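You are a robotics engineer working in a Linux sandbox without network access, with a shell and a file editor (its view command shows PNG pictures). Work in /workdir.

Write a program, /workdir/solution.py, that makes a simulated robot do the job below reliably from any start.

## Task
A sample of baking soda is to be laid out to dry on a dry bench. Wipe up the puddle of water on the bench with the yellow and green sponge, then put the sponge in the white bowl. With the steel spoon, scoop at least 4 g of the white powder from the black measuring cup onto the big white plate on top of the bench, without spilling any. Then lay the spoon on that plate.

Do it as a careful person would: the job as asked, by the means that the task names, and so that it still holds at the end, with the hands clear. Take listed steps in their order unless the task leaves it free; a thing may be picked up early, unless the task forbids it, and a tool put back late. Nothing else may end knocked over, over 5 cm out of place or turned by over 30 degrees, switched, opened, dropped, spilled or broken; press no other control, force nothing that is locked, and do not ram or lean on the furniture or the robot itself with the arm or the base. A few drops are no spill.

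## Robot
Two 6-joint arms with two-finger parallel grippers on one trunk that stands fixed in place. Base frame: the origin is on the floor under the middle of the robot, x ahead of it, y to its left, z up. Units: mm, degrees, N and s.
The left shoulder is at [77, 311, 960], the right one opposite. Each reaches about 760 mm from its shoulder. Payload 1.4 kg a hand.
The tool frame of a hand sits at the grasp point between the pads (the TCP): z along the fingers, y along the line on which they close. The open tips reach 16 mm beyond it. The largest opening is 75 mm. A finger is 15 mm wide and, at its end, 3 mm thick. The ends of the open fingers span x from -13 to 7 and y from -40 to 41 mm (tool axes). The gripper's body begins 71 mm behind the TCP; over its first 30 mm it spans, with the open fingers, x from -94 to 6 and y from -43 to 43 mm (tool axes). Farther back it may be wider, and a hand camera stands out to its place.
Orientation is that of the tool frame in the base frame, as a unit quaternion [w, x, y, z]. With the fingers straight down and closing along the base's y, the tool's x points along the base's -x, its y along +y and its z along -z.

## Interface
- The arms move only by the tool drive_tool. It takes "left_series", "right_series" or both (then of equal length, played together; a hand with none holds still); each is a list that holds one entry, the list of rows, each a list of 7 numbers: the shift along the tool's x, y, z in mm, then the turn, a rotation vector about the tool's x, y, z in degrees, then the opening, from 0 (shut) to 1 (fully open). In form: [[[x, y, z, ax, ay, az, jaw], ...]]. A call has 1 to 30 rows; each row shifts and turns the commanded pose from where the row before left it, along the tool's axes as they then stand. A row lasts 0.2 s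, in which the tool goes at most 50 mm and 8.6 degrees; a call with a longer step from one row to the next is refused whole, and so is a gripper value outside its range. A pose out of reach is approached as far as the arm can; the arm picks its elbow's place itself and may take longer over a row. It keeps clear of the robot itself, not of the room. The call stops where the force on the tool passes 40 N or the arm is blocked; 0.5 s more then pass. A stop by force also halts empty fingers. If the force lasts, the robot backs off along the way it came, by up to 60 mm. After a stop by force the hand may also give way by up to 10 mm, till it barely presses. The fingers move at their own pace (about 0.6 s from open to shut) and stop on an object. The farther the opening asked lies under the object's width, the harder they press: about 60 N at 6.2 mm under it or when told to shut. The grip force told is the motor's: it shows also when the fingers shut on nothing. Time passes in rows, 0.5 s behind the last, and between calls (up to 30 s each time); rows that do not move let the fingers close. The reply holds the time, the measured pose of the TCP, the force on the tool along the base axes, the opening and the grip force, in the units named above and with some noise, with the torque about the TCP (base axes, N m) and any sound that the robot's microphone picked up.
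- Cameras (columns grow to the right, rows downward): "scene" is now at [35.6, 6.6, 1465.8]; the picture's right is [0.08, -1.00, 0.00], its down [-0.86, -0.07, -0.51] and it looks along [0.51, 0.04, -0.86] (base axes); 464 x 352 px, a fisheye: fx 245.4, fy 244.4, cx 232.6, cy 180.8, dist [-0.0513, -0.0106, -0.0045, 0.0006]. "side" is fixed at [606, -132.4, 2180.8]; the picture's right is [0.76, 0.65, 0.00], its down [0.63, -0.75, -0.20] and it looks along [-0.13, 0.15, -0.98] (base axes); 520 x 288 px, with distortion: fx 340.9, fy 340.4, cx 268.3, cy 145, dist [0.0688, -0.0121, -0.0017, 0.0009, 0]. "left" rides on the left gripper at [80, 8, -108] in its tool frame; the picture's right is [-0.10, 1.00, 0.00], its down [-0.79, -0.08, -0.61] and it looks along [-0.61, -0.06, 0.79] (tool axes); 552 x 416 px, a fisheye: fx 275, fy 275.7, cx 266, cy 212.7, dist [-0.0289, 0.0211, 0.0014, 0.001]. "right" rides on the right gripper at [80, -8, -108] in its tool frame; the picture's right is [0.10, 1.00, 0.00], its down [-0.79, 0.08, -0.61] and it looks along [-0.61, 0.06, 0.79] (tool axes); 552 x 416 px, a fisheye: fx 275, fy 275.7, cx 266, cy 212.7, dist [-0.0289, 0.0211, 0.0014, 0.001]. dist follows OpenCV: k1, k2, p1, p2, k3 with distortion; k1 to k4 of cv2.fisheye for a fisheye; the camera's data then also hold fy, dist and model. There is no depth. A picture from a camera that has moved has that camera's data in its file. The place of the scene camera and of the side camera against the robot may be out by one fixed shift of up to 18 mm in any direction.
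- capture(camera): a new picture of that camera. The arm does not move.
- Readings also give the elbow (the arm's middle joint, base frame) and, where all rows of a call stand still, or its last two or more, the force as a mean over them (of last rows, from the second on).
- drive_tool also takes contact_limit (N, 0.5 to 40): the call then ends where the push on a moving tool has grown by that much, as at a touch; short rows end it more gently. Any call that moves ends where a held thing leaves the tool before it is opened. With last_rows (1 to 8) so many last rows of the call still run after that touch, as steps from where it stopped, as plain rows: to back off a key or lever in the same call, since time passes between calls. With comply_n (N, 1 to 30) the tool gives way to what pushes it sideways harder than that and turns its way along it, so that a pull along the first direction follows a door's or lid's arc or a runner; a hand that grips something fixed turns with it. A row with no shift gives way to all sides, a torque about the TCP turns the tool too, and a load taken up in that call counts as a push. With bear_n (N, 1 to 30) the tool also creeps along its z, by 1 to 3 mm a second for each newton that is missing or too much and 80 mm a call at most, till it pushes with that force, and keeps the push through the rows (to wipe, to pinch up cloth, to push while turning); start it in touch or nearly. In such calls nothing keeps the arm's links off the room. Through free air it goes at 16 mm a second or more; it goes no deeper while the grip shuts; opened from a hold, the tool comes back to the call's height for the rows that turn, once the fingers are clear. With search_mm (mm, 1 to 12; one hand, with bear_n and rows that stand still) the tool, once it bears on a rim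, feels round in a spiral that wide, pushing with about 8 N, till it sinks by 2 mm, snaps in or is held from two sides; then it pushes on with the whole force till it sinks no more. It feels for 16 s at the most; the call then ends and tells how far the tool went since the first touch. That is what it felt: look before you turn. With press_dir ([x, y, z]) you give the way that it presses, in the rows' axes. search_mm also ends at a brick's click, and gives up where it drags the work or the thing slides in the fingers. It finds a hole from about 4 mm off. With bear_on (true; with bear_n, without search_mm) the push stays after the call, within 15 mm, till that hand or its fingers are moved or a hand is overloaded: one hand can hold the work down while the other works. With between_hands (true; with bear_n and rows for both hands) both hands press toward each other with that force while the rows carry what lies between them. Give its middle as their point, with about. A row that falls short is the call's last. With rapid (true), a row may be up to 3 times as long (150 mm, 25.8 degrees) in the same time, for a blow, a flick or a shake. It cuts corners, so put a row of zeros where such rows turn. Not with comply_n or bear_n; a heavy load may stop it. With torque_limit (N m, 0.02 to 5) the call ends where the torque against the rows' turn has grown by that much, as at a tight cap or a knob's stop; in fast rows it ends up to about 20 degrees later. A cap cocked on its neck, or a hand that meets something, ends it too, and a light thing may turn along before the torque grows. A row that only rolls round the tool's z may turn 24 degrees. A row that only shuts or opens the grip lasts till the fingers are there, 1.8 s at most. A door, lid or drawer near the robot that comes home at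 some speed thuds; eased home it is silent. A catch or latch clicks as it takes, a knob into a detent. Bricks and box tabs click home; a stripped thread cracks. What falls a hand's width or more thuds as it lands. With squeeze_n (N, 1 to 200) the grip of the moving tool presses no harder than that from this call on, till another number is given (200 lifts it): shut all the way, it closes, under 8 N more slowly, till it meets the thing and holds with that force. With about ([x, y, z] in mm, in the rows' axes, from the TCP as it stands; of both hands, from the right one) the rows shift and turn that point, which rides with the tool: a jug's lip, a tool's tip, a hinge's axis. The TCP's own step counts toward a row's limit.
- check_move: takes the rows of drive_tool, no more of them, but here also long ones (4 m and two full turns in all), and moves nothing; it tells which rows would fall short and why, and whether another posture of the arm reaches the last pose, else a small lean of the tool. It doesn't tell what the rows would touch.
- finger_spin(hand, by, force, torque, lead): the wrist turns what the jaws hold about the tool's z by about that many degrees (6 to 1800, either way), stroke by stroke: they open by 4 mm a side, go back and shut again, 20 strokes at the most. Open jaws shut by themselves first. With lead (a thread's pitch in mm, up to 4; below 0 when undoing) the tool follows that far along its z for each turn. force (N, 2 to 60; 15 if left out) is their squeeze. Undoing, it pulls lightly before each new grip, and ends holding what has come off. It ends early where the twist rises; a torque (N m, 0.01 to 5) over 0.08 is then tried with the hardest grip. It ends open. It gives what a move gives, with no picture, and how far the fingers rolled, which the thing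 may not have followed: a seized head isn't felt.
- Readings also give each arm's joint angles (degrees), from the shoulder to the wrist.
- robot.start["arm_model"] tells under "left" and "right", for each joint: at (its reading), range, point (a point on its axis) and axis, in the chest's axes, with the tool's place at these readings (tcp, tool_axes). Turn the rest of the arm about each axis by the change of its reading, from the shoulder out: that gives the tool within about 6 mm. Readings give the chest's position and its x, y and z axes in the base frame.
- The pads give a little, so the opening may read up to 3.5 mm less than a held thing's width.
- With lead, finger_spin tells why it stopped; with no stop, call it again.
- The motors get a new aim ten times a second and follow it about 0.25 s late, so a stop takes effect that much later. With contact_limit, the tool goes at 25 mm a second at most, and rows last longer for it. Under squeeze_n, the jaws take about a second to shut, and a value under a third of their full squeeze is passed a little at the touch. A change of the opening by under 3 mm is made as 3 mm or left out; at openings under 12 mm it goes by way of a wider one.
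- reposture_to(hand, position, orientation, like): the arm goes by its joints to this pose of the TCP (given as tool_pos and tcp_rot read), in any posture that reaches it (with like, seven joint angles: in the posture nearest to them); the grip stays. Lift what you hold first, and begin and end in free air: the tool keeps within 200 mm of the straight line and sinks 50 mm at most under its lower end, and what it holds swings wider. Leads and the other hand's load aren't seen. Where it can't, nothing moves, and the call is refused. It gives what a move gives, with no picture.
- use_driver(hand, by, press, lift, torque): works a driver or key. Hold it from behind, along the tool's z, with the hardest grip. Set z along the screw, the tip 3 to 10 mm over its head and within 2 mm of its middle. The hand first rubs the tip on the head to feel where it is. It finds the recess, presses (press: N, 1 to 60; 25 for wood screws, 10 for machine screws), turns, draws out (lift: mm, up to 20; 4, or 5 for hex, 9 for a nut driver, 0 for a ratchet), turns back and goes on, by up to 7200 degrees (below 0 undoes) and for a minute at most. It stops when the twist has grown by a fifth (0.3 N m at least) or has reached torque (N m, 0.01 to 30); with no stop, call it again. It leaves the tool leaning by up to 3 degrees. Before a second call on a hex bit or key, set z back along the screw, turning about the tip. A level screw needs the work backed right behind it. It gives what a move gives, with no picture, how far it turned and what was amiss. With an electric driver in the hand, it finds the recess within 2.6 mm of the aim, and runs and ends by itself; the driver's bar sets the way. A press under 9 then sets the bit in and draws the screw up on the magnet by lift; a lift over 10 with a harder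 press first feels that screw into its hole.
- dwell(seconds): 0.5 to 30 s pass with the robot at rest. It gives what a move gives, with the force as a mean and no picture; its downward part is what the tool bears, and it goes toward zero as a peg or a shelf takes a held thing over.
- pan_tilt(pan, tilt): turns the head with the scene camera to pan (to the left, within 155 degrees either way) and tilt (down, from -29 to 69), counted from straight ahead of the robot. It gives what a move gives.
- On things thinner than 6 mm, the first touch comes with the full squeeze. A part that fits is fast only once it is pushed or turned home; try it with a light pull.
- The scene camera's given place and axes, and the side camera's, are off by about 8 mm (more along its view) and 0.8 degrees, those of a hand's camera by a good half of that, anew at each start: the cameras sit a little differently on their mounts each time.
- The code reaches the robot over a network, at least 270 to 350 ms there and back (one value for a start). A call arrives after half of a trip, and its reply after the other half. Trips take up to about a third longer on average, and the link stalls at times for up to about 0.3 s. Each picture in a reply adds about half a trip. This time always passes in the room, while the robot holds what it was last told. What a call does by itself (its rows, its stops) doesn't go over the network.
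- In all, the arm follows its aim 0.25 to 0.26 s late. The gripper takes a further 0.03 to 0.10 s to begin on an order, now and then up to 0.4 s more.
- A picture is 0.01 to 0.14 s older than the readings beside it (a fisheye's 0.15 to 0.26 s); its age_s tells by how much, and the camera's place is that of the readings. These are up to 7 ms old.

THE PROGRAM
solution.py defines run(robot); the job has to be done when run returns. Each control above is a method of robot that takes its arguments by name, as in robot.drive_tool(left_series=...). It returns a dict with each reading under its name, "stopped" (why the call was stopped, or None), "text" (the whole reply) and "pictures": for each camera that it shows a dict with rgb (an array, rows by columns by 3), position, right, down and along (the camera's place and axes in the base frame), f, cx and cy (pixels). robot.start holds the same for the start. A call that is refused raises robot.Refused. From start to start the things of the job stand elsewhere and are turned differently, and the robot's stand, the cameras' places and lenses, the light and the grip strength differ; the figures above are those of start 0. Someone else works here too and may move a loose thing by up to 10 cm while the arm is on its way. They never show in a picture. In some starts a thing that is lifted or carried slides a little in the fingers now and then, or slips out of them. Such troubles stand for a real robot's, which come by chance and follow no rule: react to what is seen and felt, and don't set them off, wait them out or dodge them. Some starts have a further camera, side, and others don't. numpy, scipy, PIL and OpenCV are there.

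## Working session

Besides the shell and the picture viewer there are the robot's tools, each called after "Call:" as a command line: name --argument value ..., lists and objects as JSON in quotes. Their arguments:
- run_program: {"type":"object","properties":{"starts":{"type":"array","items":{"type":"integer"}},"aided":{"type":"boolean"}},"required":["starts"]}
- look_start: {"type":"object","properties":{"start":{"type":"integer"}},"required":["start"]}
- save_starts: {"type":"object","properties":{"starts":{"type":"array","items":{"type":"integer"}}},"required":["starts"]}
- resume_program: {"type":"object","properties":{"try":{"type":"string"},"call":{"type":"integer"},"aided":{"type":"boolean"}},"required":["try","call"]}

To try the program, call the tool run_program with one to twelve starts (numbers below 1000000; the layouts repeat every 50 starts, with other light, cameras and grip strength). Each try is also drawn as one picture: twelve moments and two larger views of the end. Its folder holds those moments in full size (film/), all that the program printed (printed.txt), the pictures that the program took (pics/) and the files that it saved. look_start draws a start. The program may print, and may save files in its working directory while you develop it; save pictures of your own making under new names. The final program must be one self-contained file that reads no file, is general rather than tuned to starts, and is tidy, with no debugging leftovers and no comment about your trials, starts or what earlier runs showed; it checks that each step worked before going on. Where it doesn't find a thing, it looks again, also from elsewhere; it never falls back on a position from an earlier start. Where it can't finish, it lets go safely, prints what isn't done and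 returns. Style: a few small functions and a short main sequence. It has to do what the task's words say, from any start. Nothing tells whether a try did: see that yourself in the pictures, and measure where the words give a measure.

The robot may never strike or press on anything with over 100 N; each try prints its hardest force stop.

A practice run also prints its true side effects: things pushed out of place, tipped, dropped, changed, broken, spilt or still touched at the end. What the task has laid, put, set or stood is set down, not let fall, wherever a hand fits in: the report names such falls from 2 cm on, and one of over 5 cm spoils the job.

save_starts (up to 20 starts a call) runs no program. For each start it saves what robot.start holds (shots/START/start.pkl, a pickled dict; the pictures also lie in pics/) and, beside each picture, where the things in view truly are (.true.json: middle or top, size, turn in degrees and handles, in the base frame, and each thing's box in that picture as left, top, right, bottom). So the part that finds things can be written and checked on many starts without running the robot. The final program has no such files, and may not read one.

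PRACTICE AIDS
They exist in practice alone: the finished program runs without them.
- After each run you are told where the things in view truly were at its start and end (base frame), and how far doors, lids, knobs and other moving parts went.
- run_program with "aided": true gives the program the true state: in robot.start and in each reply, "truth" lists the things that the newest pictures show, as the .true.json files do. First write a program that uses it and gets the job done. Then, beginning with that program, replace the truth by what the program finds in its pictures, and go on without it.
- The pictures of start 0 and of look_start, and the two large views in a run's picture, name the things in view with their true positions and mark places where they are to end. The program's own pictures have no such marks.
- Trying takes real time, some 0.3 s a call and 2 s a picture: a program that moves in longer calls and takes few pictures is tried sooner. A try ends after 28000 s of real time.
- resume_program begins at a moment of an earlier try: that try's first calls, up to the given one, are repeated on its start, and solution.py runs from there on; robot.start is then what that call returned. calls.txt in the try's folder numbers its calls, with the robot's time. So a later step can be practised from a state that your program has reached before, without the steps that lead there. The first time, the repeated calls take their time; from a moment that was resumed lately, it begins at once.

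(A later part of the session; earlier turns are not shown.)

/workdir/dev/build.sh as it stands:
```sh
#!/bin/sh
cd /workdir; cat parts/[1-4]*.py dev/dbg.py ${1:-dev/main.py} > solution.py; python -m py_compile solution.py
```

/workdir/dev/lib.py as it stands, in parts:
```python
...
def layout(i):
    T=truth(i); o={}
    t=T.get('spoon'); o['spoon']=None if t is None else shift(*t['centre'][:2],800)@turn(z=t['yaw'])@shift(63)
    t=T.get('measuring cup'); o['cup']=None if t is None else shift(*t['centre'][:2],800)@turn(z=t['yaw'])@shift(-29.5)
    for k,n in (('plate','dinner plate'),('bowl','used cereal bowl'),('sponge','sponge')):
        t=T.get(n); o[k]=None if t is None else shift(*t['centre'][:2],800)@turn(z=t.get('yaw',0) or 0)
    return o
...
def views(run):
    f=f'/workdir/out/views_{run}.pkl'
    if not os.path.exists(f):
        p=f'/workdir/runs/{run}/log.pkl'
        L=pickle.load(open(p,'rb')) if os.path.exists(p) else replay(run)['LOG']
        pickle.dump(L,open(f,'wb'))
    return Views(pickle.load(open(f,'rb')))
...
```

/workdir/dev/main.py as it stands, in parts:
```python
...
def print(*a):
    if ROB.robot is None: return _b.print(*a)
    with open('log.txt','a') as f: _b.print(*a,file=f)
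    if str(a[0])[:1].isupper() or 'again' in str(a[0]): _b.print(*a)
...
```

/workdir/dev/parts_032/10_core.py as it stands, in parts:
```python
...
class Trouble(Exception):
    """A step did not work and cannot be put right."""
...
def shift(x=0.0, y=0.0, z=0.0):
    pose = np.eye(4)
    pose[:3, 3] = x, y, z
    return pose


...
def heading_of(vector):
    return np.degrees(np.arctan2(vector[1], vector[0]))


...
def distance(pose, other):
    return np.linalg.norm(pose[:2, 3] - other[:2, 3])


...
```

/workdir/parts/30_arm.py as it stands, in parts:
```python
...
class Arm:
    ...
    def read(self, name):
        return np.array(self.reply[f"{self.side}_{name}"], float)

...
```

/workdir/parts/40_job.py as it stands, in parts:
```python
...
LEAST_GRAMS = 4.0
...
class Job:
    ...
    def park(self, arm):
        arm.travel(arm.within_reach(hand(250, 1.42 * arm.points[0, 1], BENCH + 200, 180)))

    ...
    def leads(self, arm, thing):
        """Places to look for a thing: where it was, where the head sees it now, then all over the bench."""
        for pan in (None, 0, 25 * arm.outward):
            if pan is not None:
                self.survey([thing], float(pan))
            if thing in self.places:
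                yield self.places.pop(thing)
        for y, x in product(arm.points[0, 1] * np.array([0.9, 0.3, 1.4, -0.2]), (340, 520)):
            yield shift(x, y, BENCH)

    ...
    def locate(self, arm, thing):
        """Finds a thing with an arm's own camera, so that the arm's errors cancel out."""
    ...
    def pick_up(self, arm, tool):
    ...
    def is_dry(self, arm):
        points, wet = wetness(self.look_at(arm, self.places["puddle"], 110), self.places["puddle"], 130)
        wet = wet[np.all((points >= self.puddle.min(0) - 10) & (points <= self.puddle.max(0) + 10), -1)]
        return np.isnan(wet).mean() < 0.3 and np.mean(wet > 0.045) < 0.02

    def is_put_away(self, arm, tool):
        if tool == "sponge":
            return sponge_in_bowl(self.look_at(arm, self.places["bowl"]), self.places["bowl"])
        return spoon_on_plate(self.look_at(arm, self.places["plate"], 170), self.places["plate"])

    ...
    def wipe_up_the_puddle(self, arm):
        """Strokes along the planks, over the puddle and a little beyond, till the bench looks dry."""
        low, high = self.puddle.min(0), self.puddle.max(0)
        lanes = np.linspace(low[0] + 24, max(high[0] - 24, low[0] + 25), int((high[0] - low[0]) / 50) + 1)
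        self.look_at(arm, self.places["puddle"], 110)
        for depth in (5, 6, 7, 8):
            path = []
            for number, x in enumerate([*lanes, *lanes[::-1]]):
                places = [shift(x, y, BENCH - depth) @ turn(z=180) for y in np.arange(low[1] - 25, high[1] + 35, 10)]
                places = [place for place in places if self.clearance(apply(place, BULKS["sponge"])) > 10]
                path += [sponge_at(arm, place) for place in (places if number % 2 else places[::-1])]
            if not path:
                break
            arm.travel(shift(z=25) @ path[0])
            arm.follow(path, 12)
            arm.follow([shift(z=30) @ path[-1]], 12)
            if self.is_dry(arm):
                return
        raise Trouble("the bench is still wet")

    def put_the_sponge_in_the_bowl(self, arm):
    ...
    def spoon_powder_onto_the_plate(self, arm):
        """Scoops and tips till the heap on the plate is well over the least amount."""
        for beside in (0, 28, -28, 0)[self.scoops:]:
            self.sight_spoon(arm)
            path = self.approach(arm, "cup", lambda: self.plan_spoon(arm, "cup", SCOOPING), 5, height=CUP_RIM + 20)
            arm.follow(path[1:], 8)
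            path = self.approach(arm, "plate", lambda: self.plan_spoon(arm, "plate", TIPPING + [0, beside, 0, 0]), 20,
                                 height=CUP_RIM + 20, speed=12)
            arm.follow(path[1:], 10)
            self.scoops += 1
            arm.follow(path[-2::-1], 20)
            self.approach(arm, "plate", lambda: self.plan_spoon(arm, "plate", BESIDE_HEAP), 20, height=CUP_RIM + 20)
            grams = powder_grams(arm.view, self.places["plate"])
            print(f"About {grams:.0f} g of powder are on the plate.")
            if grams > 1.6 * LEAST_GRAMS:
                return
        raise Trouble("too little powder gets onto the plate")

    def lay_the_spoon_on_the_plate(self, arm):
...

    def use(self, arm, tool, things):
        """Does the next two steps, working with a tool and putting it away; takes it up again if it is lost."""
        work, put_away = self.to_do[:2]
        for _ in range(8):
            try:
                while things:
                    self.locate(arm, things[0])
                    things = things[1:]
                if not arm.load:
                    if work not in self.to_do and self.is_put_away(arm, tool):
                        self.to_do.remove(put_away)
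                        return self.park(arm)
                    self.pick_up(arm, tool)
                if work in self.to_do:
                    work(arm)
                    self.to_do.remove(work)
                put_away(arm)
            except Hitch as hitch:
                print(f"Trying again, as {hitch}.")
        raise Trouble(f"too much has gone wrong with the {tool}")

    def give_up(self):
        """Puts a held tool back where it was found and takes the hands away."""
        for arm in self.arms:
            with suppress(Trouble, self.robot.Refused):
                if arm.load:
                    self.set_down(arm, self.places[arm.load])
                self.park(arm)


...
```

```bash
cd /workdir && cat > dev/moved.py <<'EOF'
exec(open('/workdir/dev/lib.py').read())
import re
for run in sorted(os.path.basename(r) for a in sys.argv[1:] for r in glob.glob('/workdir/runs/'+a+'*')):
    o=layout(int(run.split('start')[1])%50); L=views(run).L; log=open(f'/workdir/runs/{run}/log.txt').read(); off={}; out=[]
    for t,k,x,y,h in re.findall(r'find (\w+) view (\d+) \[\s*(\S+)\s+(\S+)\s+\S+\s+([-\d.]+)\s*\].*OK',log):
        side=L[int(k)]['side']
        if o[t] is None: continue
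        d=np.array([float(x),float(y)])-o[t][:2,3]; dh=(float(h)-heading_of(o[t][:3,0])+90)%180-90
        off.setdefault(side,d)
        if np.linalg.norm(d-off[side])>25 or np.linalg.norm(d)>45 or (t in('spoon','sponge','cup') and abs(dh)>12): out.append(f'{t}{k} {(d-off[side]).round()} {dh:.0f}')
    ih=[np.array(m.split(),float) for m in re.findall(r'inhand view \d+ \S+ \[(.*)\]',log)]
    print(run,[v.round() for v in off.values()],out,[v for v in ih if abs(v).max()>6])
EOF
python dev/moved.py 026 027 031 032 033 | grep -v "\[\] \[\]"; python - <<'EOF'
p='/workdir/parts/40_job.py'; s=open(p).read()
s=s.replace('''            if thing in self.places:
                yield self.places.pop(thing)
''','''            place = self.places.pop(thing, None)
            if place is not None and distance(place, shift(*arm.points[0])) < 760:
                yield place
''')
s=s.replace('''            if self.is_dry(arm):
                return
        raise Trouble("the bench is still wet")
''','''            if self.is_dry(arm):
                return True
        return False
''')
s=s.replace('''            if grams > 1.6 * LEAST_GRAMS:
                return
        raise Trouble("too little powder gets onto the plate")
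''','''            if grams > 2 * LEAST_GRAMS:
                return True
        return False
''')
old=s[s.index("    def use(self"):s.index("    def give_up")]
new='''    def use(self, arm, tool, things):
        """Does the next two steps, working with a tool and putting it away; takes it up again if it is lost."""
        work, put_away = self.to_do[:2]
        used = False
        for _ in range(8):
            try:
                while things:
                    self.locate(arm, things[0])
                    things = things[1:]
                if not arm.load:
                    if used and self.is_put_away(arm, tool):
                        self.to_do.remove(put_away)
                        break
                    self.pick_up(arm, tool)
                if not used and work(arm):
                    self.to_do.remove(work)
                used = True
                put_away(arm)
            except Hitch as hitch:
                print(f"Trying again, as {hitch}.")
        if work in self.to_do or put_away in self.to_do:
            raise Trouble(f"the work with the {tool} has not come out right")
        self.park(arm)

'''
s=s.replace(old,new); open(p,'w').write(s)
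EOF
cd /workdir; python dev/sim.py "[0]"; dev/build.sh
```

```text
026_start103 [array([43., 31.]), array([ 8., -2.])] ['plate2 [0. 0.] 89', 'bowl3 [-8. 21.] 89', 'sponge5 [-44. -31.] 84', 'sponge6 [-44. -36.] 84', 'bowl8 [-31. -38.] -89', 'bowl9 [-37. -36.] 90'] []
026_start111 [array([-7., -7.]), array([4., 2.])] ['sponge5 [-4.  9.] 24', 'sponge6 [-6.  5.] 24'] []
027_start104 [array([  2., -12.]), array([-15.,   6.])] ['sponge6 [-8. 10.] -78', 'sponge7 [-2. 13.] -78', 'sponge8 [-3. 12.] -78'] []
027_start106 [array([ 2., -4.]), array([10., -0.])] ['sponge5 [-0.  1.] 80', 'sponge6 [ 0. -2.] 80'] []
027_start108 [array([-4., -1.]), array([-6.,  4.])] ['sponge5 [-2.  3.] -77', 'sponge6 [-1.  4.] -77'] []
027_start109 [array([ 0., -0.]), array([-4., -0.])] ['sponge5 [-4.  6.] 67', 'sponge6 [-1.  5.] 66'] []
027_start110 [array([-6., -5.]), array([10.,  3.])] ['bowl9 [-20. -54.] 85', 'bowl10 [-17. -54.] 82', 'bowl11 [-21. -54.] 85'] []
027_start112 [array([ 27., -10.])] ['sponge6 [-2.  5.] 22', 'sponge7 [-4.  4.] 22', 'bowl16 [-223. -119.] -88', 'bowl17 [-221. -163.] 88'] []
027_start113 [array([4., 0.])] ['sponge5 [ 2. -1.] -86', 'sponge6 [2. 2.] -86'] []
027_start114 [array([-12.,  -8.]), array([-1.,  6.])] ['sponge5 [-8.  8.] 67', 'sponge6 [-8.  3.] 67'] []
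027_start117 [array([ 2., -6.]), array([9., 3.])] ['sponge5 [-2.  5.] 53', 'sponge6 [-2.  2.] 53'] []
027_start118 [array([-0., -0.]), array([-3.,  8.])] ['sponge5 [-1.  3.] 18', 'sponge6 [-2. -0.] 17'] []
031_start104 [array([  2., -11.]), array([-14.,   8.])] ['sponge5 [-3. 13.] -78', 'sponge6 [ 0. 14.] -78'] []
031_start112 [array([ 27., -10.]), array([ 6., -2.])] ['sponge6 [-1.  7.] 22', 'sponge7 [-3.  5.] 22'] []
031_start113 [array([5., 0.]), array([21.,  7.])] ['sponge5 [1. 0.] -86', 'sponge6 [2. 2.] -86'] []
032_start121 [array([-0.,  3.]), array([-4.,  0.])] ['sponge5 [-2.  1.] 53', 'sponge6 [ 0. -3.] 53'] [array([ 3.7, -0.7, -7.1,  1.1,  1.3,  0.8])]
032_start122 [array([-16.,  -8.]), array([-14.,  -1.])] ['sponge9 [-1.  6.] -76', 'sponge10 [1. 6.] -76'] []
032_start124 [array([ -7., -12.]), array([11.,  1.])] ['sponge6 [-0. 13.] -28', 'sponge7 [-4. 10.] -28'] []
032_start125 [array([-6., -5.]), array([1., 6.])] ['sponge5 [-2.  3.] 12', 'sponge6 [-4.  0.] 12'] []
032_start126 [array([-10.,  -5.]), array([-3.,  1.])] ['sponge5 [-1.  4.] 54', 'sponge6 [-2.  0.] 54'] []
032_start127 [array([ 37., -17.]), array([-9., 10.])] ['plate3 [-19.  17.] -90', 'bowl4 [-20.  18.] -30', 'sponge6 [-26.  17.] 49', 'sponge7 [-22.  13.] 49'] []
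032_start128 [array([4., 1.]), array([11.,  3.])] ['sponge5 [-3.  2.] 41', 'sponge6 [ 0. -1.] 41'] []
032_start130 [array([ 5., -1.]), array([ 1., -1.])] ['sponge5 [-2.  6.] -52', 'sponge6 [-2.  8.] -52'] []
032_start131 [array([ -2., -11.]), array([-11.,   4.])] ['sponge5 [-5.  5.] -31', 'sponge6 [-6.  7.] -31'] [array([ 2.6,  0.6, -8.7,  3.2,  5.4,  1. ]), array([ 0.2, -0.8,  6.1,  0.4, -6.5,  0.1])]
032_start132 [array([-13.,  -4.]), array([-7.,  6.])] ['sponge5 [-2.  5.] -51', 'sponge6 [-2.  7.] -51'] []
032_start133 [array([-4., -1.]), array([13.,  4.])] ['sponge5 [-2.  2.] 21', 'sponge6 [-2. -1.] 21'] []
033_start134 [array([-1., -4.]), array([5., 4.])] ['sponge5 [-2.  4.] -56', 'sponge6 [-3.  5.] -56'] []
033_start136 [array([15., -3.]), array([2., 3.])] ['sponge5 [-10.   5.] 79', 'sponge6 [-9.  8.] 79'] []
033_start137 [array([-16.,  -8.]), array([ 1., -3.])] ['sponge5 [-0.  5.] -56', 'sponge6 [-0.  6.] -56'] []
033_start138 [array([ 7., -4.]), array([20.,  1.])] ['sponge9 [-3.  5.] 38', 'sponge10 [-4.  2.] 38'] []
033_start140 [array([ 9., -6.]), array([-10.,   2.])] ['sponge5 [-3.  5.] -58', 'sponge6 [-3.  5.] -58'] [array([-1.1,  2.4, -7.7,  5.2,  9.1,  0.6])]
033_start141 [array([-9., -2.]), array([2., 2.])] ['sponge6 [-0.  1.] 36', 'sponge7 [-1. -3.] 36'] []
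033_start142 [array([ 8., -7.]), array([3., 3.])] ['sponge5 [-7.  6.] 85', 'sponge6 [-4.  7.] 85'] [array([-6.6,  1.4,  4.1,  1.1,  0.7,  0.6])]
033_start143 [array([31., -5.]), array([10.,  5.])] ['sponge7 [-3.  5.] -88', 'sponge8 [-2.  5.] -88', 'sponge9 [-1.  6.] -88'] []
033_start145 [array([27.,  1.]), array([-4.,  1.])] ['sponge6 [-9.  6.] 41', 'sponge7 [-6.  2.] 41'] []
033_start146 [array([8., 1.]), array([ 8., -2.])] ['sponge5 [-4.  3.] -18', 'sponge6 [-4.  3.] -18'] []
033_start163 [array([ 5., -1.]), array([21.,  0.])] ['sponge5 [-2.  0.] -86', 'sponge6 [-1.  1.] -86'] []
0 [382. 155.] ok [] {} 291 6.9
```

Call:
run_program --starts '[42,14,20,15,45,4]'

```text
start 42: the program ran to its end; ended at 366 s after 139 calls; force stops 0; side effects: soda spoon is still touched; picture: runs/034_start42/film.png
truly, at the start (base frame, mm): sponge middle [450.0, 203.0, 816.0]; used cereal bowl middle [624.0, 154.0, 834.0], turned -178.0 degrees; spoon middle [280.0, -150.0, 809.0], turned -90.0 degrees; measuring cup middle [381.0, -314.0, 828.0], turned -9.0 degrees; dinner plate middle [470.0, -70.0, 812.0], turned -90.0 degrees; cutlery basket middle [396.0, 746.0, 833.0], turned 0.0 degrees
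truly, at the end (base frame, mm): sponge middle [627.0, 152.0, 841.0]; used cereal bowl middle [624.0, 154.0, 834.0], turned -178.0 degrees; spoon middle [248.0, -422.0, 983.0], turned 170.0 degrees; measuring cup middle [386.0, -292.0, 828.0], turned 2.0 degrees; dinner plate middle [470.0, -69.0, 812.0], turned -89.0 degrees; used mug middle [350.0, -718.0, 847.0], turned -90.0 degrees; right bench drawer middle [440.0, -513.0, 674.0], slid to 0.0 (shut 0.0, open 420.0); cutlery basket middle [396.0, 746.0, 833.0], turned 0.0 degrees
truly, parts that move: right bench drawer slides from 0 (shut) to 420 (open) mm: 0 at the start, 0 to 0 on the way, 0 at the end; left bench drawer slides from 0 (shut) to 420 (open) mm: 0 at the start, 0 to 0 on the way, 0 at the end; spray bottle trigger turns from 0 (shut) to 20 (open) degrees: -0 at the start, -0 to -0 on the way, -0 at the end; kitchen scale tare button slides from 0 (shut) to 2 (open) mm: -0 at the start, -0 to -0 on the way, -0 at the end
Trying again, as the spoon slipped out of the fingers.
Stopping, as the spoon is nowhere to be seen.
Not done: spoon powder onto the plate
Not done: lay the spoon on the plate

start 14: the program ran to its end; ended at 333 s after 122 calls; force stops 0; side effects: none; picture: runs/034_start14/film.png
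truly, at the start (base frame, mm): sponge middle [491.0, 254.0, 816.0]; used cereal bowl middle [670.0, 130.0, 834.0], turned -90.0 degrees; spoon middle [330.0, -150.0, 809.0], turned -90.0 degrees; measuring cup middle [500.0, -333.0, 828.0], turned -148.0 degrees; dinner plate middle [520.0, -70.0, 812.0], turned -90.0 degrees; cutlery basket middle [446.0, 746.0, 833.0], turned 0.0 degrees
truly, at the end (base frame, mm): sponge middle [676.0, 127.0, 841.0]; used cereal bowl middle [670.0, 130.0, 834.0], turned -90.0 degrees; spoon middle [492.0, -115.0, 823.0], turned 114.0 degrees; measuring cup middle [500.0, -333.0, 828.0], turned -148.0 degrees; dinner plate middle [520.0, -70.0, 812.0], turned -90.0 degrees; used mug middle [400.0, -718.0, 847.0], turned -90.0 degrees; right bench drawer middle [490.0, -513.0, 674.0], slid to 0.0 (shut 0.0, open 420.0); cutlery basket middle [446.0, 746.0, 833.0], turned 0.0 degrees
truly, parts that move: right bench drawer slides from 0 (shut) to 420 (open) mm: 0 at the start, 0 to 0 on the way, 0 at the end; left bench drawer slides from 0 (shut) to 420 (open) mm: 0 at the start, 0 to 0 on the way, 0 at the end; spray bottle trigger turns from 0 (shut) to 20 (open) degrees: -0 at the start, -0 to -0 on the way, -0 at the end; kitchen scale tare button slides from 0 (shut) to 2 (open) mm: -0 at the start, -0 to -0 on the way, -0 at the end
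About 14 g of powder are on the plate.
The job is done.

start 20: the program ran to its end; ended at 292 s after 116 calls; force stops 0; side effects: none; picture: runs/034_start20/film.png
truly, at the start (base frame, mm): sponge middle [446.0, 244.0, 816.0]; used cereal bowl middle [620.0, 130.0, 834.0], turned -90.0 degrees; spoon middle [277.0, -243.0, 809.0], turned 98.0 degrees; measuring cup middle [404.0, -277.0, 828.0], turned 12.0 degrees; dinner plate middle [470.0, -70.0, 812.0], turned -90.0 degrees; cutlery basket middle [396.0, 746.0, 833.0], turned 0.0 degrees
truly, at the end (base frame, mm): sponge middle [624.0, 128.0, 841.0]; used cereal bowl middle [620.0, 130.0, 834.0], turned -90.0 degrees; spoon middle [452.0, -113.0, 822.0], turned 123.0 degrees; measuring cup middle [404.0, -277.0, 828.0], turned 12.0 degrees; dinner plate middle [470.0, -70.0, 812.0], turned -90.0 degrees; used mug middle [350.0, -718.0, 847.0], turned -90.0 degrees; right bench drawer middle [440.0, -513.0, 674.0], slid to 0.0 (shut 0.0, open 420.0); cutlery basket middle [396.0, 746.0, 833.0], turned 0.0 degrees
truly, parts that move: right bench drawer slides from 0 (shut) to 420 (open) mm: 0 at the start, 0 to 0 on the way, 0 at the end; left bench drawer slides from 0 (shut) to 420 (open) mm: 0 at the start, 0 to 0 on the way, 0 at the end; spray bottle trigger turns from 0 (shut) to 20 (open) degrees: -0 at the start, -0 to -0 on the way, -0 at the end; kitchen scale tare button slides from 0 (shut) to 2 (open) mm: -0 at the start, -0 to -0 on the way, -0 at the end
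About 11 g of powder are on the plate.
The job is done.

start 15: the program ran to its end; ended at 315 s after 118 calls; force stops 0; side effects: none; picture: runs/034_start15/film.png
truly, at the start (base frame, mm): sponge middle [508.0, 327.0, 816.0]; used cereal bowl middle [670.0, 230.0, 834.0], turned -90.0 degrees; spoon middle [314.0, -26.0, 809.0], turned 94.0 degrees; measuring cup middle [429.0, -213.0, 828.0], turned -90.0 degrees; dinner plate middle [520.0, 30.0, 812.0], turned -90.0 degrees
truly, at the end (base frame, mm): sponge middle [677.0, 227.0, 842.0]; used cereal bowl middle [670.0, 230.0, 834.0], turned -90.0 degrees; spoon middle [493.0, -23.0, 823.0], turned 103.0 degrees; measuring cup middle [429.0, -213.0, 828.0], turned -90.0 degrees; dinner plate middle [520.0, 30.0, 812.0], turned -90.0 degrees; used mug middle [400.0, -618.0, 847.0], turned -90.0 degrees; right bench drawer middle [490.0, -413.0, 674.0], slid to 0.0 (shut 0.0, open 420.0); left bench drawer middle [491.0, 232.0, 674.0], slid to 0.0 (shut 0.0, open 420.0)
truly, parts that move: left bench drawer slides from 0 (shut) to 420 (open) mm: 0 at the start, 0 to 0 on the way, 0 at the end; right bench drawer slides from 0 (shut) to 420 (open) mm: 0 at the start, 0 to 0 on the way, 0 at the end; spray bottle trigger turns from 0 (shut) to 20 (open) degrees: -0 at the start, -0 to -0 on the way, -0 at the end; kitchen scale tare button slides from 0 (shut) to 2 (open) mm: -0 at the start, -0 to -0 on the way, -0 at the end
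About 14 g of powder are on the plate.
The job is done.

start 45: the program ran to its end; ended at 322 s after 125 calls; force stops 0; side effects: none; picture: runs/034_start45/film.png
truly, at the start (base frame, mm): sponge middle [439.0, 340.0, 816.0]; used cereal bowl middle [626.0, 249.0, 834.0], turned -93.0 degrees; spoon middle [280.0, -50.0, 809.0], turned -90.0 degrees; measuring cup middle [307.0, -222.0, 828.0], turned -160.0 degrees; dinner plate middle [465.0, -10.0, 812.0], turned -2.0 degrees; cutlery basket middle [396.0, 846.0, 833.0], turned 0.0 degrees
truly, at the end (base frame, mm): sponge middle [628.0, 247.0, 841.0]; used cereal bowl middle [626.0, 249.0, 834.0], turned -93.0 degrees; spoon middle [445.0, -58.0, 822.0], turned 126.0 degrees; measuring cup middle [307.0, -222.0, 828.0], turned -160.0 degrees; dinner plate middle [465.0, -10.0, 812.0], turned -2.0 degrees; used mug middle [350.0, -618.0, 847.0], turned -90.0 degrees; right bench drawer middle [440.0, -413.0, 674.0], slid to 0.0 (shut 0.0, open 420.0); left bench drawer middle [441.0, 232.0, 674.0], slid to 0.0 (shut 0.0, open 420.0)
truly, parts that move: left bench drawer slides from 0 (shut) to 420 (open) mm: 0 at the start, 0 to 0 on the way, 0 at the end; right bench drawer slides from 0 (shut) to 420 (open) mm: 0 at the start, 0 to 0 on the way, 0 at the end; spray bottle trigger turns from 0 (shut) to 20 (open) degrees: -0 at the start, -0 to -0 on the way, -0 at the end; kitchen scale tare button slides from 0 (shut) to 2 (open) mm: -0 at the start, -0 to -0 on the way, -0 at the end
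About 11 g of powder are on the plate.
The job is done.

start 4: the program ran to its end; ended at 323 s after 121 calls; force stops 0; side effects: none; picture: runs/034_start4/film.png
truly, at the start (base frame, mm): sponge middle [442.0, 296.0, 816.0]; used cereal bowl middle [620.0, 330.0, 834.0], turned 87.0 degrees; spoon middle [270.0, -73.0, 809.0], turned 106.0 degrees; measuring cup middle [459.0, -213.0, 828.0], turned -87.0 degrees; dinner plate middle [470.0, 30.0, 812.0], turned -90.0 degrees; left bench drawer middle [441.0, 232.0, 674.0], slid to 0.0 (shut 0.0, open 420.0)
truly, at the end (base frame, mm): sponge middle [624.0, 328.0, 841.0]; used cereal bowl middle [620.0, 330.0, 834.0], turned 87.0 degrees; spoon middle [449.0, -24.0, 823.0], turned 121.0 degrees; measuring cup middle [459.0, -213.0, 828.0], turned -87.0 degrees; dinner plate middle [470.0, 30.0, 812.0], turned -90.0 degrees; used mug middle [350.0, -618.0, 847.0], turned -90.0 degrees; right bench drawer middle [440.0, -413.0, 674.0], slid to 0.0 (shut 0.0, open 420.0); left bench drawer middle [441.0, 232.0, 674.0], slid to 0.0 (shut 0.0, open 420.0)
truly, parts that move: left bench drawer slides from 0 (shut) to 420 (open) mm: 0 at the start, 0 to 0 on the way, 0 at the end; right bench drawer slides from 0 (shut) to 420 (open) mm: 0 at the start, 0 to 0 on the way, 0 at the end; spray bottle trigger turns from 0 (shut) to 20 (open) degrees: -0 at the start, -0 to -0 on the way, -0 at the end; kitchen scale tare button slides from 0 (shut) to 2 (open) mm: -0 at the start, -0 to -0 on the way, -0 at the end
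About 12 g of powder are on the plate.
The job is done.
```

```bash
cd /workdir; ls runs/034_start42 | head -30; cat runs/034_start42/printed.txt | tail -40; wc -l parts/*.py
```

```text
calls.pkl
calls.txt
film
film.png
log.pkl
log.txt
pics
printed.txt
solution.py
Trying again, as the spoon slipped out of the fingers.
Stopping, as the spoon is nowhere to be seen.
Not done: spoon powder onto the plate
Not done: lay the spoon on the plate
  210 parts/10_core.py
  197 parts/20_find.py
  214 parts/30_arm.py
  348 parts/40_job.py
  969 total
```

```bash
cd /workdir; cat parts/10_core.py parts/20_find.py
```

```text
"""Wipe the puddle, put the sponge in the bowl, spoon powder onto the plate, lay the spoon there.

Lengths are in mm and angles in degrees, in the base frame. A pose is a 4 x 4 matrix.
"""
from contextlib import suppress
from itertools import product

import cv2
import numpy as np
from scipy import ndimage
from scipy.optimize import least_squares
from scipy.spatial.transform import Rotation

# Sizes of the furniture and of the things of the job.
BENCH, PLANK = 800.0, 42.86
PLATE_FLOOR, PLATE_RIM, PLATE_RADIUS = BENCH + 6, BENCH + 24, 135.5
BOWL_RIM, BOWL_RADIUS = BENCH + 67, 75.0
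CUP_RIM, CUP_RADIUS = BENCH + 54.5, 41.0
GRAMS_PER_MM2 = 0.009  # of a heap's footprint: powder of 1.2 g/ml, on average 7.5 mm deep
OPEN_TIPS = np.array([[3.0, -39.0, 16.0], [3.0, 39.0, 16.0]])


class Trouble(Exception):
    """A step did not work and cannot be put right."""


class Hitch(Trouble):
    """A move went wrong in a way that a new try may put right."""


# ---------------------------------------------------------------- geometry

def shift(x=0.0, y=0.0, z=0.0):
    pose = np.eye(4)
    pose[:3, 3] = x, y, z
    return pose


def turn(x=0.0, y=0.0, z=0.0):
    pose = np.eye(4)
    pose[:3, :3] = cv2.Rodrigues(np.radians([x, y, z]))[0]
    return pose


def frame(position, axes):
    left, _, right = np.linalg.svd(np.transpose(axes))
    pose = shift(*position)
    pose[:3, :3] = left @ right
    return pose


def apply(pose, points):
    return np.asarray(points, float) @ pose[:3, :3].T + pose[:3, 3]


def step_between(start, end):
    """Shift and rotation vector from one pose to another, along the axes of the first."""
    step = np.linalg.inv(start) @ end
    return np.r_[step[:3, 3], Rotation.from_matrix(step[:3, :3]).as_rotvec(degrees=True)]


def heading_of(vector):
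    return np.degrees(np.arctan2(vector[1], vector[0]))


def unit(heading):
    return np.array([np.cos(np.radians(heading)), np.sin(np.radians(heading))])


def distance(pose, other):
    return np.linalg.norm(pose[:2, 3] - other[:2, 3])


def block(*spans):
    """Points that fill a box."""
    return np.array(list(product(*(np.linspace(low, high, int((high - low) / 15) + 2) for low, high in spans))))


def hand(x, y, z, heading, tilt=0.0):
    """A tool pose: fingers down, the camera's side toward heading, and the fingers tilted that way."""
    return shift(x, y, z) @ turn(z=heading) @ turn(x=180) @ turn(y=tilt)


# ---------------------------------------------------------------- pictures

class View:
    """A fisheye picture and the pose of its camera."""

    def __init__(self, picture):
        self.rgb = np.asarray(picture["rgb"], np.float32)
        self.pose = frame(picture["position"], [picture[k] for k in ("right", "down", "along")])
        self.focus = np.array([picture["f"], picture["fy"]])
        self.centre = np.array([picture["cx"], picture["cy"]])
        self.angles = np.linspace(0, 1.4, 1000)
        self.radii = self.angles * np.polyval([*picture["dist"][::-1], 1], self.angles ** 2)
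        self.wood = wood_mask(self.rgb)
        self.tones = tones(self)
        self.clear = (ndimage.maximum_filter(self.rgb.max(2), 3) > 9).astype(np.float32)
        self.clear = cv2.erode(self.clear, np.ones((5, 5)), borderValue=0)

    def hide_fingers(self, tool, gap):
        """Leaves out of account what the hand itself covers."""
        tips = self.pixels(apply(tool, OPEN_TIPS * [1, (gap + 3) / 78, 1]))
        for tip, side in zip(tips[np.argsort(tips[:, 0])], (-1, 1)):
            cover = tip + np.array([[-7, -5], [7, -5], [125, 125], [-16, 125]]) * [side, 1]
            cv2.fillPoly(self.clear, [cover.astype(np.int32)], 0)
        self.clear[int(tips[:, 1].min()) + 115:] = 0

    def hide(self, points):
        cv2.fillConvexPoly(self.clear, cv2.convexHull(self.pixels(points).astype(np.int32)), 0)

    def pixels(self, points):
        local = apply(np.linalg.inv(self.pose), points)
        side = np.linalg.norm(local[..., :2], axis=-1, keepdims=True) + 1e-9
        radius = np.interp(np.arctan2(side, local[..., 2:]), self.angles, self.radii)
        return local[..., :2] / side * radius * self.focus + self.centre

    def rays(self, pixels):
        """Directions through pixels, along the camera's axes."""
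        flat = (np.asarray(pixels, float) - self.centre) / self.focus
        radius = np.linalg.norm(flat, axis=-1, keepdims=True) + 1e-9
        angle = np.interp(radius, self.radii, self.angles)
        return np.concatenate([flat / radius * np.sin(angle), np.cos(angle)], -1)

    def sample(self, points, image=None):
        """The picture at a two-dimensional array of points; zero outside it."""
        at = self.pixels(points).astype(np.float32)
        return cv2.remap(self.rgb if image is None else image, at, None, cv2.INTER_LINEAR)


def hit_level(pose, rays, height):
    """Where the rays of a camera meet a level plane."""
    rays = rays @ pose[:3, :3].T
    return pose[:3, 3] + rays * ((height - pose[2, 3]) / rays[..., 2:])


def wood_mask(rgb):
    """The bench top: under any colour cast it is the warmest broad surface that is neither green nor yellow."""
    red, green, blue = np.log(cv2.GaussianBlur(rgb, (0, 0), 1) + 4).transpose(2, 0, 1)
    warmth = np.where((abs(2 * green - red - blue - 0.06) < 0.2) & (red > np.log(45)), red - blue, -1)
    return abs(warmth - np.percentile(warmth, 97) + 0.04) < 0.17


def seam_marks(view):
    """Rays through the dark lines in the bench top, and the normals of those lines' planes."""
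    grey = np.log(view.rgb.mean(2) + 8)
    gx, gy, xx, xy, yy = (ndimage.gaussian_filter(grey, 1.1, order=order)
                          for order in ((0, 1), (1, 0), (0, 2), (1, 1), (2, 0)))
    strength = (xx + yy) / 2 + np.hypot((xx - yy) / 2, xy)
    angle = np.arctan2(2 * xy, xx - yy) / 2
    across = np.stack([np.cos(angle), np.sin(angle)], -1)
    offset = -(gx * across[..., 0] + gy * across[..., 1]) / np.maximum(strength, 1e-6)
    row, col = np.nonzero((strength > 0.02) & (abs(offset) < 0.55))
    across = across[row, col]
    at = np.c_[col, row] + across * offset[row, col, None]
    rays = view.rays(at)
    keep = rays @ view.pose[2, :3] < -0.4
    for side in (-4, 4):
        keep &= ndimage.map_coordinates(view.wood, (at + side * across).T[::-1], order=0)
    normals = np.cross(rays, view.rays(at + across[:, ::-1] * [-1, 1]))[keep]
    return rays[keep], normals / np.linalg.norm(normals, axis=1, keepdims=True)


def pose_from_seams(view):
    """The camera's true turn, height and place across the planks; None if too few seams show."""
    rays, normals = seam_marks(view)
    if len(rays) < 400:
        return None
    pose = view.pose.copy()
    for width in (0.2, 0.12, 0.08, 0.06, 0.05):
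        now = normals @ pose[:3, :3].T
        lengthwise = abs(now[:, 0]) > abs(now[:, 1])
        lines = np.eye(3)[lengthwise.astype(int)]
        miss, slope = (now * lines).sum(1), np.cross(now, lines)
        weighted = slope.T / (1 + (miss / width) ** 2) ** 2
        change = np.linalg.solve(weighted @ slope + 0.3 * np.eye(3), -weighted @ miss)
        pose[:3, :3] = turn(*np.degrees(change))[:3, :3] @ pose[:3, :3]
    rays = rays[lengthwise & (abs(miss) < 0.12)]

    def varied(change):
        return shift(*pose[:3, 3]) @ shift(change[0], 0, change[1]) @ turn(*change[2:]) @ shift(*-pose[:3, 3]) @ pose

    def phases(change):
        return np.exp(2j * np.pi * hit_level(varied(change), rays, BENCH)[:, 0] / PLANK)

    best = max(([0, rise, 0, pitch, 0] for rise in range(-27, 28, 3) for pitch in range(-2, 3)),
               key=lambda change: abs(phases(change).sum()))
    best[0] = -np.angle(phases(best).sum()) * PLANK / (2 * np.pi)
    blur = (rays @ pose[2, :3]) ** -2 * (pose[2, 3] - BENCH) / view.focus[0]
    for width in (2.0, 0.6):
        fit = least_squares(lambda change: np.angle(phases(change)) * PLANK / (2 * np.pi) / blur,
                            best, loss="cauchy", f_scale=width, max_nfev=15)
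        best = fit.x
    return varied(best) if len(rays) > 300 and np.mean(abs(fit.fun) < 1) > 0.7 and abs(best[1]) < 35 else None


def fingertip_rays(views, tool):
    """Rays to the two open fingertips, which stay dark in every picture; None if they blend in."""
    grey = cv2.GaussianBlur(np.max([view.rgb.mean(2) for view in views], 0), (0, 0), 0.7)
    expected, tips = views[-1].pixels(apply(tool, OPEN_TIPS)), []
    for col, row in expected.astype(int):
        patch = cv2.resize(grey[row - 28:row + 36, col - 28:col + 28], None, fx=4, fy=4)
        dark, bright = np.percentile(patch, [3, 70])
        labels = ndimage.label(patch < dark + 0.4 * (bright - dark))[0]
        rows, cols = np.nonzero(labels == np.bincount(labels[-1], minlength=2)[1:].argmax() + 1)
        if bright < 1.5 * dark or len(rows) == 0 or rows.min() < 8:
            return None
        tips.append(np.array([cols[rows < rows.min() + 6].mean(), rows.min()]) / 4 + [col - 28.4, row - 28.4])
    longer, askew = abs(np.diff(tips - expected, axis=0)[0])
    return views[-1].rays(tips) if longer < 25 and askew < 6 else None


# ---------------------------------------------------------------- finding things

def ring(radius, height):
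    return np.array([[*radius * unit(angle), height] for angle in range(0, 360, 5)])


def mirrored(half):
    """A closed outline with evenly spaced points, from its left half."""
    whole = np.vstack([half[::-1], np.array(half) * [1, -1, 1], half[-1:]])
    way = np.r_[0, np.cumsum(np.linalg.norm(np.diff(whole, axis=0), axis=1))]
    return np.transpose([np.interp(np.arange(0, way[-1] - 1, 3.0), way, column) for column in whole.T])


# Each thing: its outline over its foot, the tone that sets it off, and the headings to try.
THINGS = {
    "plate": (ring(PLATE_RADIUS, PLATE_RIM - BENCH), "white", [0]),
    "bowl": (ring(BOWL_RADIUS, BOWL_RIM - BENCH), "white", [0]),
    "cup": (mirrored([*ring(CUP_RADIUS, CUP_RIM - BENCH)[36:2:-1], [90, 9.5, 53], [96, 6, 53], [97, 0, 53]]),
            "black", range(0, 360, 10)),
    "sponge": (mirrored([[-46, 0, 31], [-46, 26, 31], [-41, 31, 31], [41, 31, 31], [46, 26, 31], [46, 0, 31]]),
               "green", range(0, 180, 10)),
    "spoon": (mirrored([[-157.5, 0, 1.5], [-156, 3.7, 1.5], [-152, 5.8, 1.5], [-123, 5.8, 3], [-99, 5, 7],
                        [-75, 3.6, 11], [-51, 2.5, 15], [-40, 2.6, 16], [-32, 3.5, 14], [-27, 7.5, 13],
                        [-21, 13, 12], [-15, 16.7, 11], [-9, 18.7, 11], [-3, 19.5, 11], [3, 19.3, 11],
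                        [9, 18.2, 12], [15, 16.2, 12], [21, 13.2, 13], [27, 8.4, 13], [30.5, 3.6, 14],
                        [31.3, 0, 14]]), "pale", range(0, 360, 4)),
}
# Outlines lower down that have the same tone, and so widen a thing that is seen from the side.
WALLS = {"bowl": [ring(71, 50), ring(63, 32), ring(50, 16), ring(36, 0)]}


def ramp(values, low, high):
    return np.clip((values - low) / (high - low), 0, 1).astype(np.float32)


def tones(view):
    """How much each pixel is of each tone, judged against the wood so that the light does not matter."""
    logs = np.log(cv2.GaussianBlur(view.rgb, (0, 0), 0.6) + 6)
    red, green, blue = (logs - np.median(logs[view.wood], 0)).transpose(2, 0, 1)
    pale = ramp(blue - red, 0.08, 0.34)
    return {"pale": pale, "warmth": red - blue, "light": green,
            "white": pale * ramp(green, -0.6, -0.3),
            "black": (pale + ramp(-green, 0.45, 0.9) * ramp(blue - red, 0.0, 0.25)) / 2,
            "green": ramp(green - red, 0.12, 0.45) * ramp(green - blue, -0.2, 0.0),
            "yellow": ramp(green - blue, 0.25, 0.55) * ramp(red - green, -0.3, -0.15)}


def grid(centre, half, height, pitch):
    """Points of a level square, to be sampled as a picture whose columns run along x."""
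    steps = np.arange(-half, half + pitch / 2, pitch)
    return np.stack(np.broadcast_arrays(centre[0] + steps, centre[1] + steps[:, None], float(height)), -1)


def search(view, thing, near, reach):
    """The pose on the bench at which a thing's outline best sets its tone off, and how well (0 to 1).

    Of two places that fit alike, it takes the one closer to near."""
    outline, tone, headings = THINGS[thing]
    pitch = 2.0 if reach < 200 else 3.0
    size = int((np.linalg.norm(outline[:, :2], axis=1).max() + 12) / pitch)
    points = grid(near, reach + size * pitch, BENCH + outline[:, 2].mean(), pitch)
    seen = view.sample(points, view.clear)
    plan = body = view.sample(points, view.tones[tone]) * seen
    if thing == "spoon":
        body = cv2.morphologyEx(plan, cv2.MORPH_TOPHAT, np.ones((int(46 / pitch) | 1,) * 2))
    centres = points[size:-size, size:-size, :2]
    remoteness = np.linalg.norm(centres - near, axis=-1) / 2500

    def mean_under(image, band, least):
        total, shown = (cv2.matchTemplate(each, band.astype(np.float32), cv2.TM_CCORR) for each in (image, seen))
        return total / np.maximum(shown, least * band.sum())

    found = []
    for heading in headings:
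        shape = np.zeros((2 * size + 1,) * 2, np.uint8)
        corners = (apply(turn(z=heading), outline)[:, :2] / pitch + size) * 16
        cv2.fillPoly(shape, [corners.round().astype(np.int32)], 1, shift=4)
        inside = (shape > 0) & (ndimage.distance_transform_edt(shape) * pitch < 20)
        outside = (shape == 0) & (ndimage.distance_transform_edt(1 - shape) * pitch < 12)
        ahead = apply(turn(z=-heading), grid((0, 0), size * pitch, 0, pitch))[..., 0] > -30
        parts = ((ahead, 1), (~ahead, 1.5)) if thing == "spoon" else ((True, 1),)
        score = np.min([weight * (mean_under(body, inside & part, 0.45) - mean_under(plan, outside & part, 0.01))
                        for part, weight in parts], 0)
        at = np.unravel_index((score - remoteness).argmax(), score.shape)
        found.append((score[at] - remoteness[at], score[at], shift(*centres[at], BENCH) @ turn(z=heading)))
    return max(found, key=lambda each: each[0])[1:]


def fit_outline(view, thing, placed, spread):
    """Varies placed(values), within about spread, till the thing's outline lies on edges of its tone.

    Gives the pose and the share of the outline in view that then lies on an edge."""
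    rim, tone, _ = THINGS[thing]
    levels = np.array([rim, *WALLS.get(thing, [])])
    values, share = np.zeros(len(spread)), 0.0
    for width in (12, 7, 4, 2.5):
        at = view.pixels(apply(placed(values), levels))
        along = np.roll(at[0], -1, 0) - np.roll(at[0], 1, 0)
        outward = along[:, ::-1] * [1, -1] / (np.linalg.norm(along, axis=1, keepdims=True) + 1e-9)
        outward *= np.sign(((at[0] - at[0].mean(0)) * outward).sum())
        outermost = (at * outward).sum(-1).argmax(0), np.arange(len(rim))
        at, outline = at[outermost], levels[outermost]
        zoom = max(1, at.std(0).sum() / 110)
        steps = np.arange(-width - 1.5, width + 1.6, 0.25) * zoom
        probes = (at[:, None] + outward[:, None] * steps[:, None]).astype(np.float32)
        seen = cv2.remap(view.clear, probes, None, cv2.INTER_LINEAR).min(1) > 0.9
        profile = ndimage.gaussian_filter1d(cv2.remap(view.tones[tone], probes, None, cv2.INTER_LINEAR), 2, axis=1)
        fall = profile[:, :-12] - profile[:, 12:]
        found = seen & (fall.max(1) > 0.3)
        if found.sum() < 12:
            return placed(values), 0.0
        peak = ramp(fall / np.maximum(fall.max(1, keepdims=True), 0.01), 0.8, 1)[found]
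        edges = at[found] + outward[found] * (peak @ steps[6:-6] / peak.sum(1))[:, None]

        def misses(values):
            gaps = (view.pixels(apply(placed(values), outline[found])) - edges) * outward[found]
            return np.r_[gaps.sum(1) / zoom, values / spread]

        fit = least_squares(misses, values, loss="cauchy", f_scale=width / 4, max_nfev=20)
        values, share = fit.x, (abs(fit.fun[:found.sum()]) < 2).sum() / max(seen.sum(), 0.4 * len(rim))
    return placed(values), share


def find(view, thing, near, reach=140):
    """A thing's pose on the bench within reach of a place; None if it does not show."""
    score, rough = search(view, thing, near[:2, 3], reach)

    def placed(values):
        size = 1 + 0.04 * np.tanh(values[3])
        return rough @ shift(*values[:2]) @ turn(z=values[2]) @ np.diag([size, size, 1, 1])

    pose, share = fit_outline(view, thing, placed, [20, 20, 20, 0.3])
    return frame(pose[:3, 3], pose[:3, :3].T) if score > 0.25 and share > 0.55 else None


def spoon_in_hand(view, tool, held):
    """The spoon's pose in the tool's frame, after it may have slid or tipped; None if it does not show clearly."""
    def placed(start):
        return lambda v: tool @ shift(*v[:3]) @ turn(*v[3:]) @ start

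    fits = [fit_outline(view, "spoon", placed(turn(y=-pitch) @ held @ shift(slide)), [8, 1.5, 3, 1.5, 8, 1.5])
            for pitch, slide in product((0, 12, -12, 24), (0, 12, -12))]
    pose, share = max(fits, key=lambda fit: round(fit[1] * 20))
    return np.linalg.inv(tool) @ pose if share > 0.72 else None


def powder_grams(view, plate):
    """Reckons the powder on the plate from its footprint: it is lumpy where the plate's well is smooth."""
    points = grid(plate[:2, 3], 75, PLATE_FLOOR + 4, 0.5)
    well = (np.linalg.norm(points[..., :2] - plate[:2, 3], axis=-1) < 64) & (view.sample(points, view.clear) > 0.9)
    light = view.sample(points, view.tones["light"])
    slope = ndimage.gaussian_gradient_magnitude(light - ndimage.median_filter(light, 31), 1.5)
    edges = well & (slope > max(0.005, 4 * np.median(slope[well])))
    lumps = ndimage.binary_fill_holes(ndimage.binary_closing(edges, iterations=9))
    return ndimage.binary_erosion(lumps, iterations=4).sum() / 4 * GRAMS_PER_MM2


def sponge_in_bowl(view, bowl):
    points = grid(bowl[:2, 3], 48, BOWL_RIM - 10, 2.0)
    return (view.sample(points, view.tones["green"] + view.tones["yellow"]) > 0.4).mean() > 0.15


def spoon_on_plate(view, plate):
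    """Whether a straight dark streak, longer than any heap or shadow, lies on the plate."""
    points = grid(plate[:2, 3], PLATE_RADIUS, PLATE_RIM - 6, 1.5)
    inside = (np.linalg.norm(points[..., :2] - plate[:2, 3], axis=-1) < 130) & (view.sample(points, view.clear) > 0.9)
    dark = 1.0 * (inside & (ndimage.black_tophat(view.sample(points, view.tones["light"]), 21) > 0.25))
    return any(ndimage.uniform_filter1d(ndimage.rotate(dark, angle, order=0), 80, mode="constant").max() > 0.78
               for angle in range(0, 180, 3))


def wetness(view, near, reach):
    """Points of the bench and how much duller each is than the same plank to both sides; NaN where hidden."""
    points = grid(near[:2, 3], reach, BENCH, 2.0)
    warmth, light = (view.sample(points, view.tones[tone]) for tone in ("warmth", "light"))
    bare = (view.sample(points, view.clear) > 0.9) & (abs(warmth) < 0.24) & (light > -0.7)
    bare = ndimage.binary_erosion(ndimage.binary_closing(bare), iterations=4)
    total, weight = (ndimage.gaussian_filter(image * bare, 1.5) for image in (warmth + 0.1 * light, 1.0))
    smooth = total / np.maximum(weight, 0.01)
    dry = ndimage.grey_closing(np.where(bare, smooth, -1), (65, 1))
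    return points, np.where(bare, dry - smooth, np.nan)


def find_puddle(view, near, reach):
    """The points of the bench that the puddle covers: a broad wet patch with dry wood round it; else None."""
    points, wet = wetness(view, near, reach)
    radii = np.linalg.norm(grid((0, 0), 70, 0, 2.0), axis=-1)
    core, around = (cv2.filter2D(np.nan_to_num(wet, nan=hidden).clip(0, 0.12), -1, band / band.sum())
                    for band, hidden in ((radii < 24, 0.0), (abs(radii - 60) < 10, 0.1)))
    middle = np.unravel_index((core - around).argmax(), core.shape)
    if (core - around)[middle] < 0.02:
        return None
    patches = ndimage.label(ndimage.binary_opening(wet > 0.45 * core[middle], iterations=2))[0]
    inner = patches[np.linalg.norm(points - points[middle], axis=-1) < 24]
    return points[np.isin(patches, inner[inner > 0]) & (np.linalg.norm(points - points[middle], axis=-1) < 90)]
```

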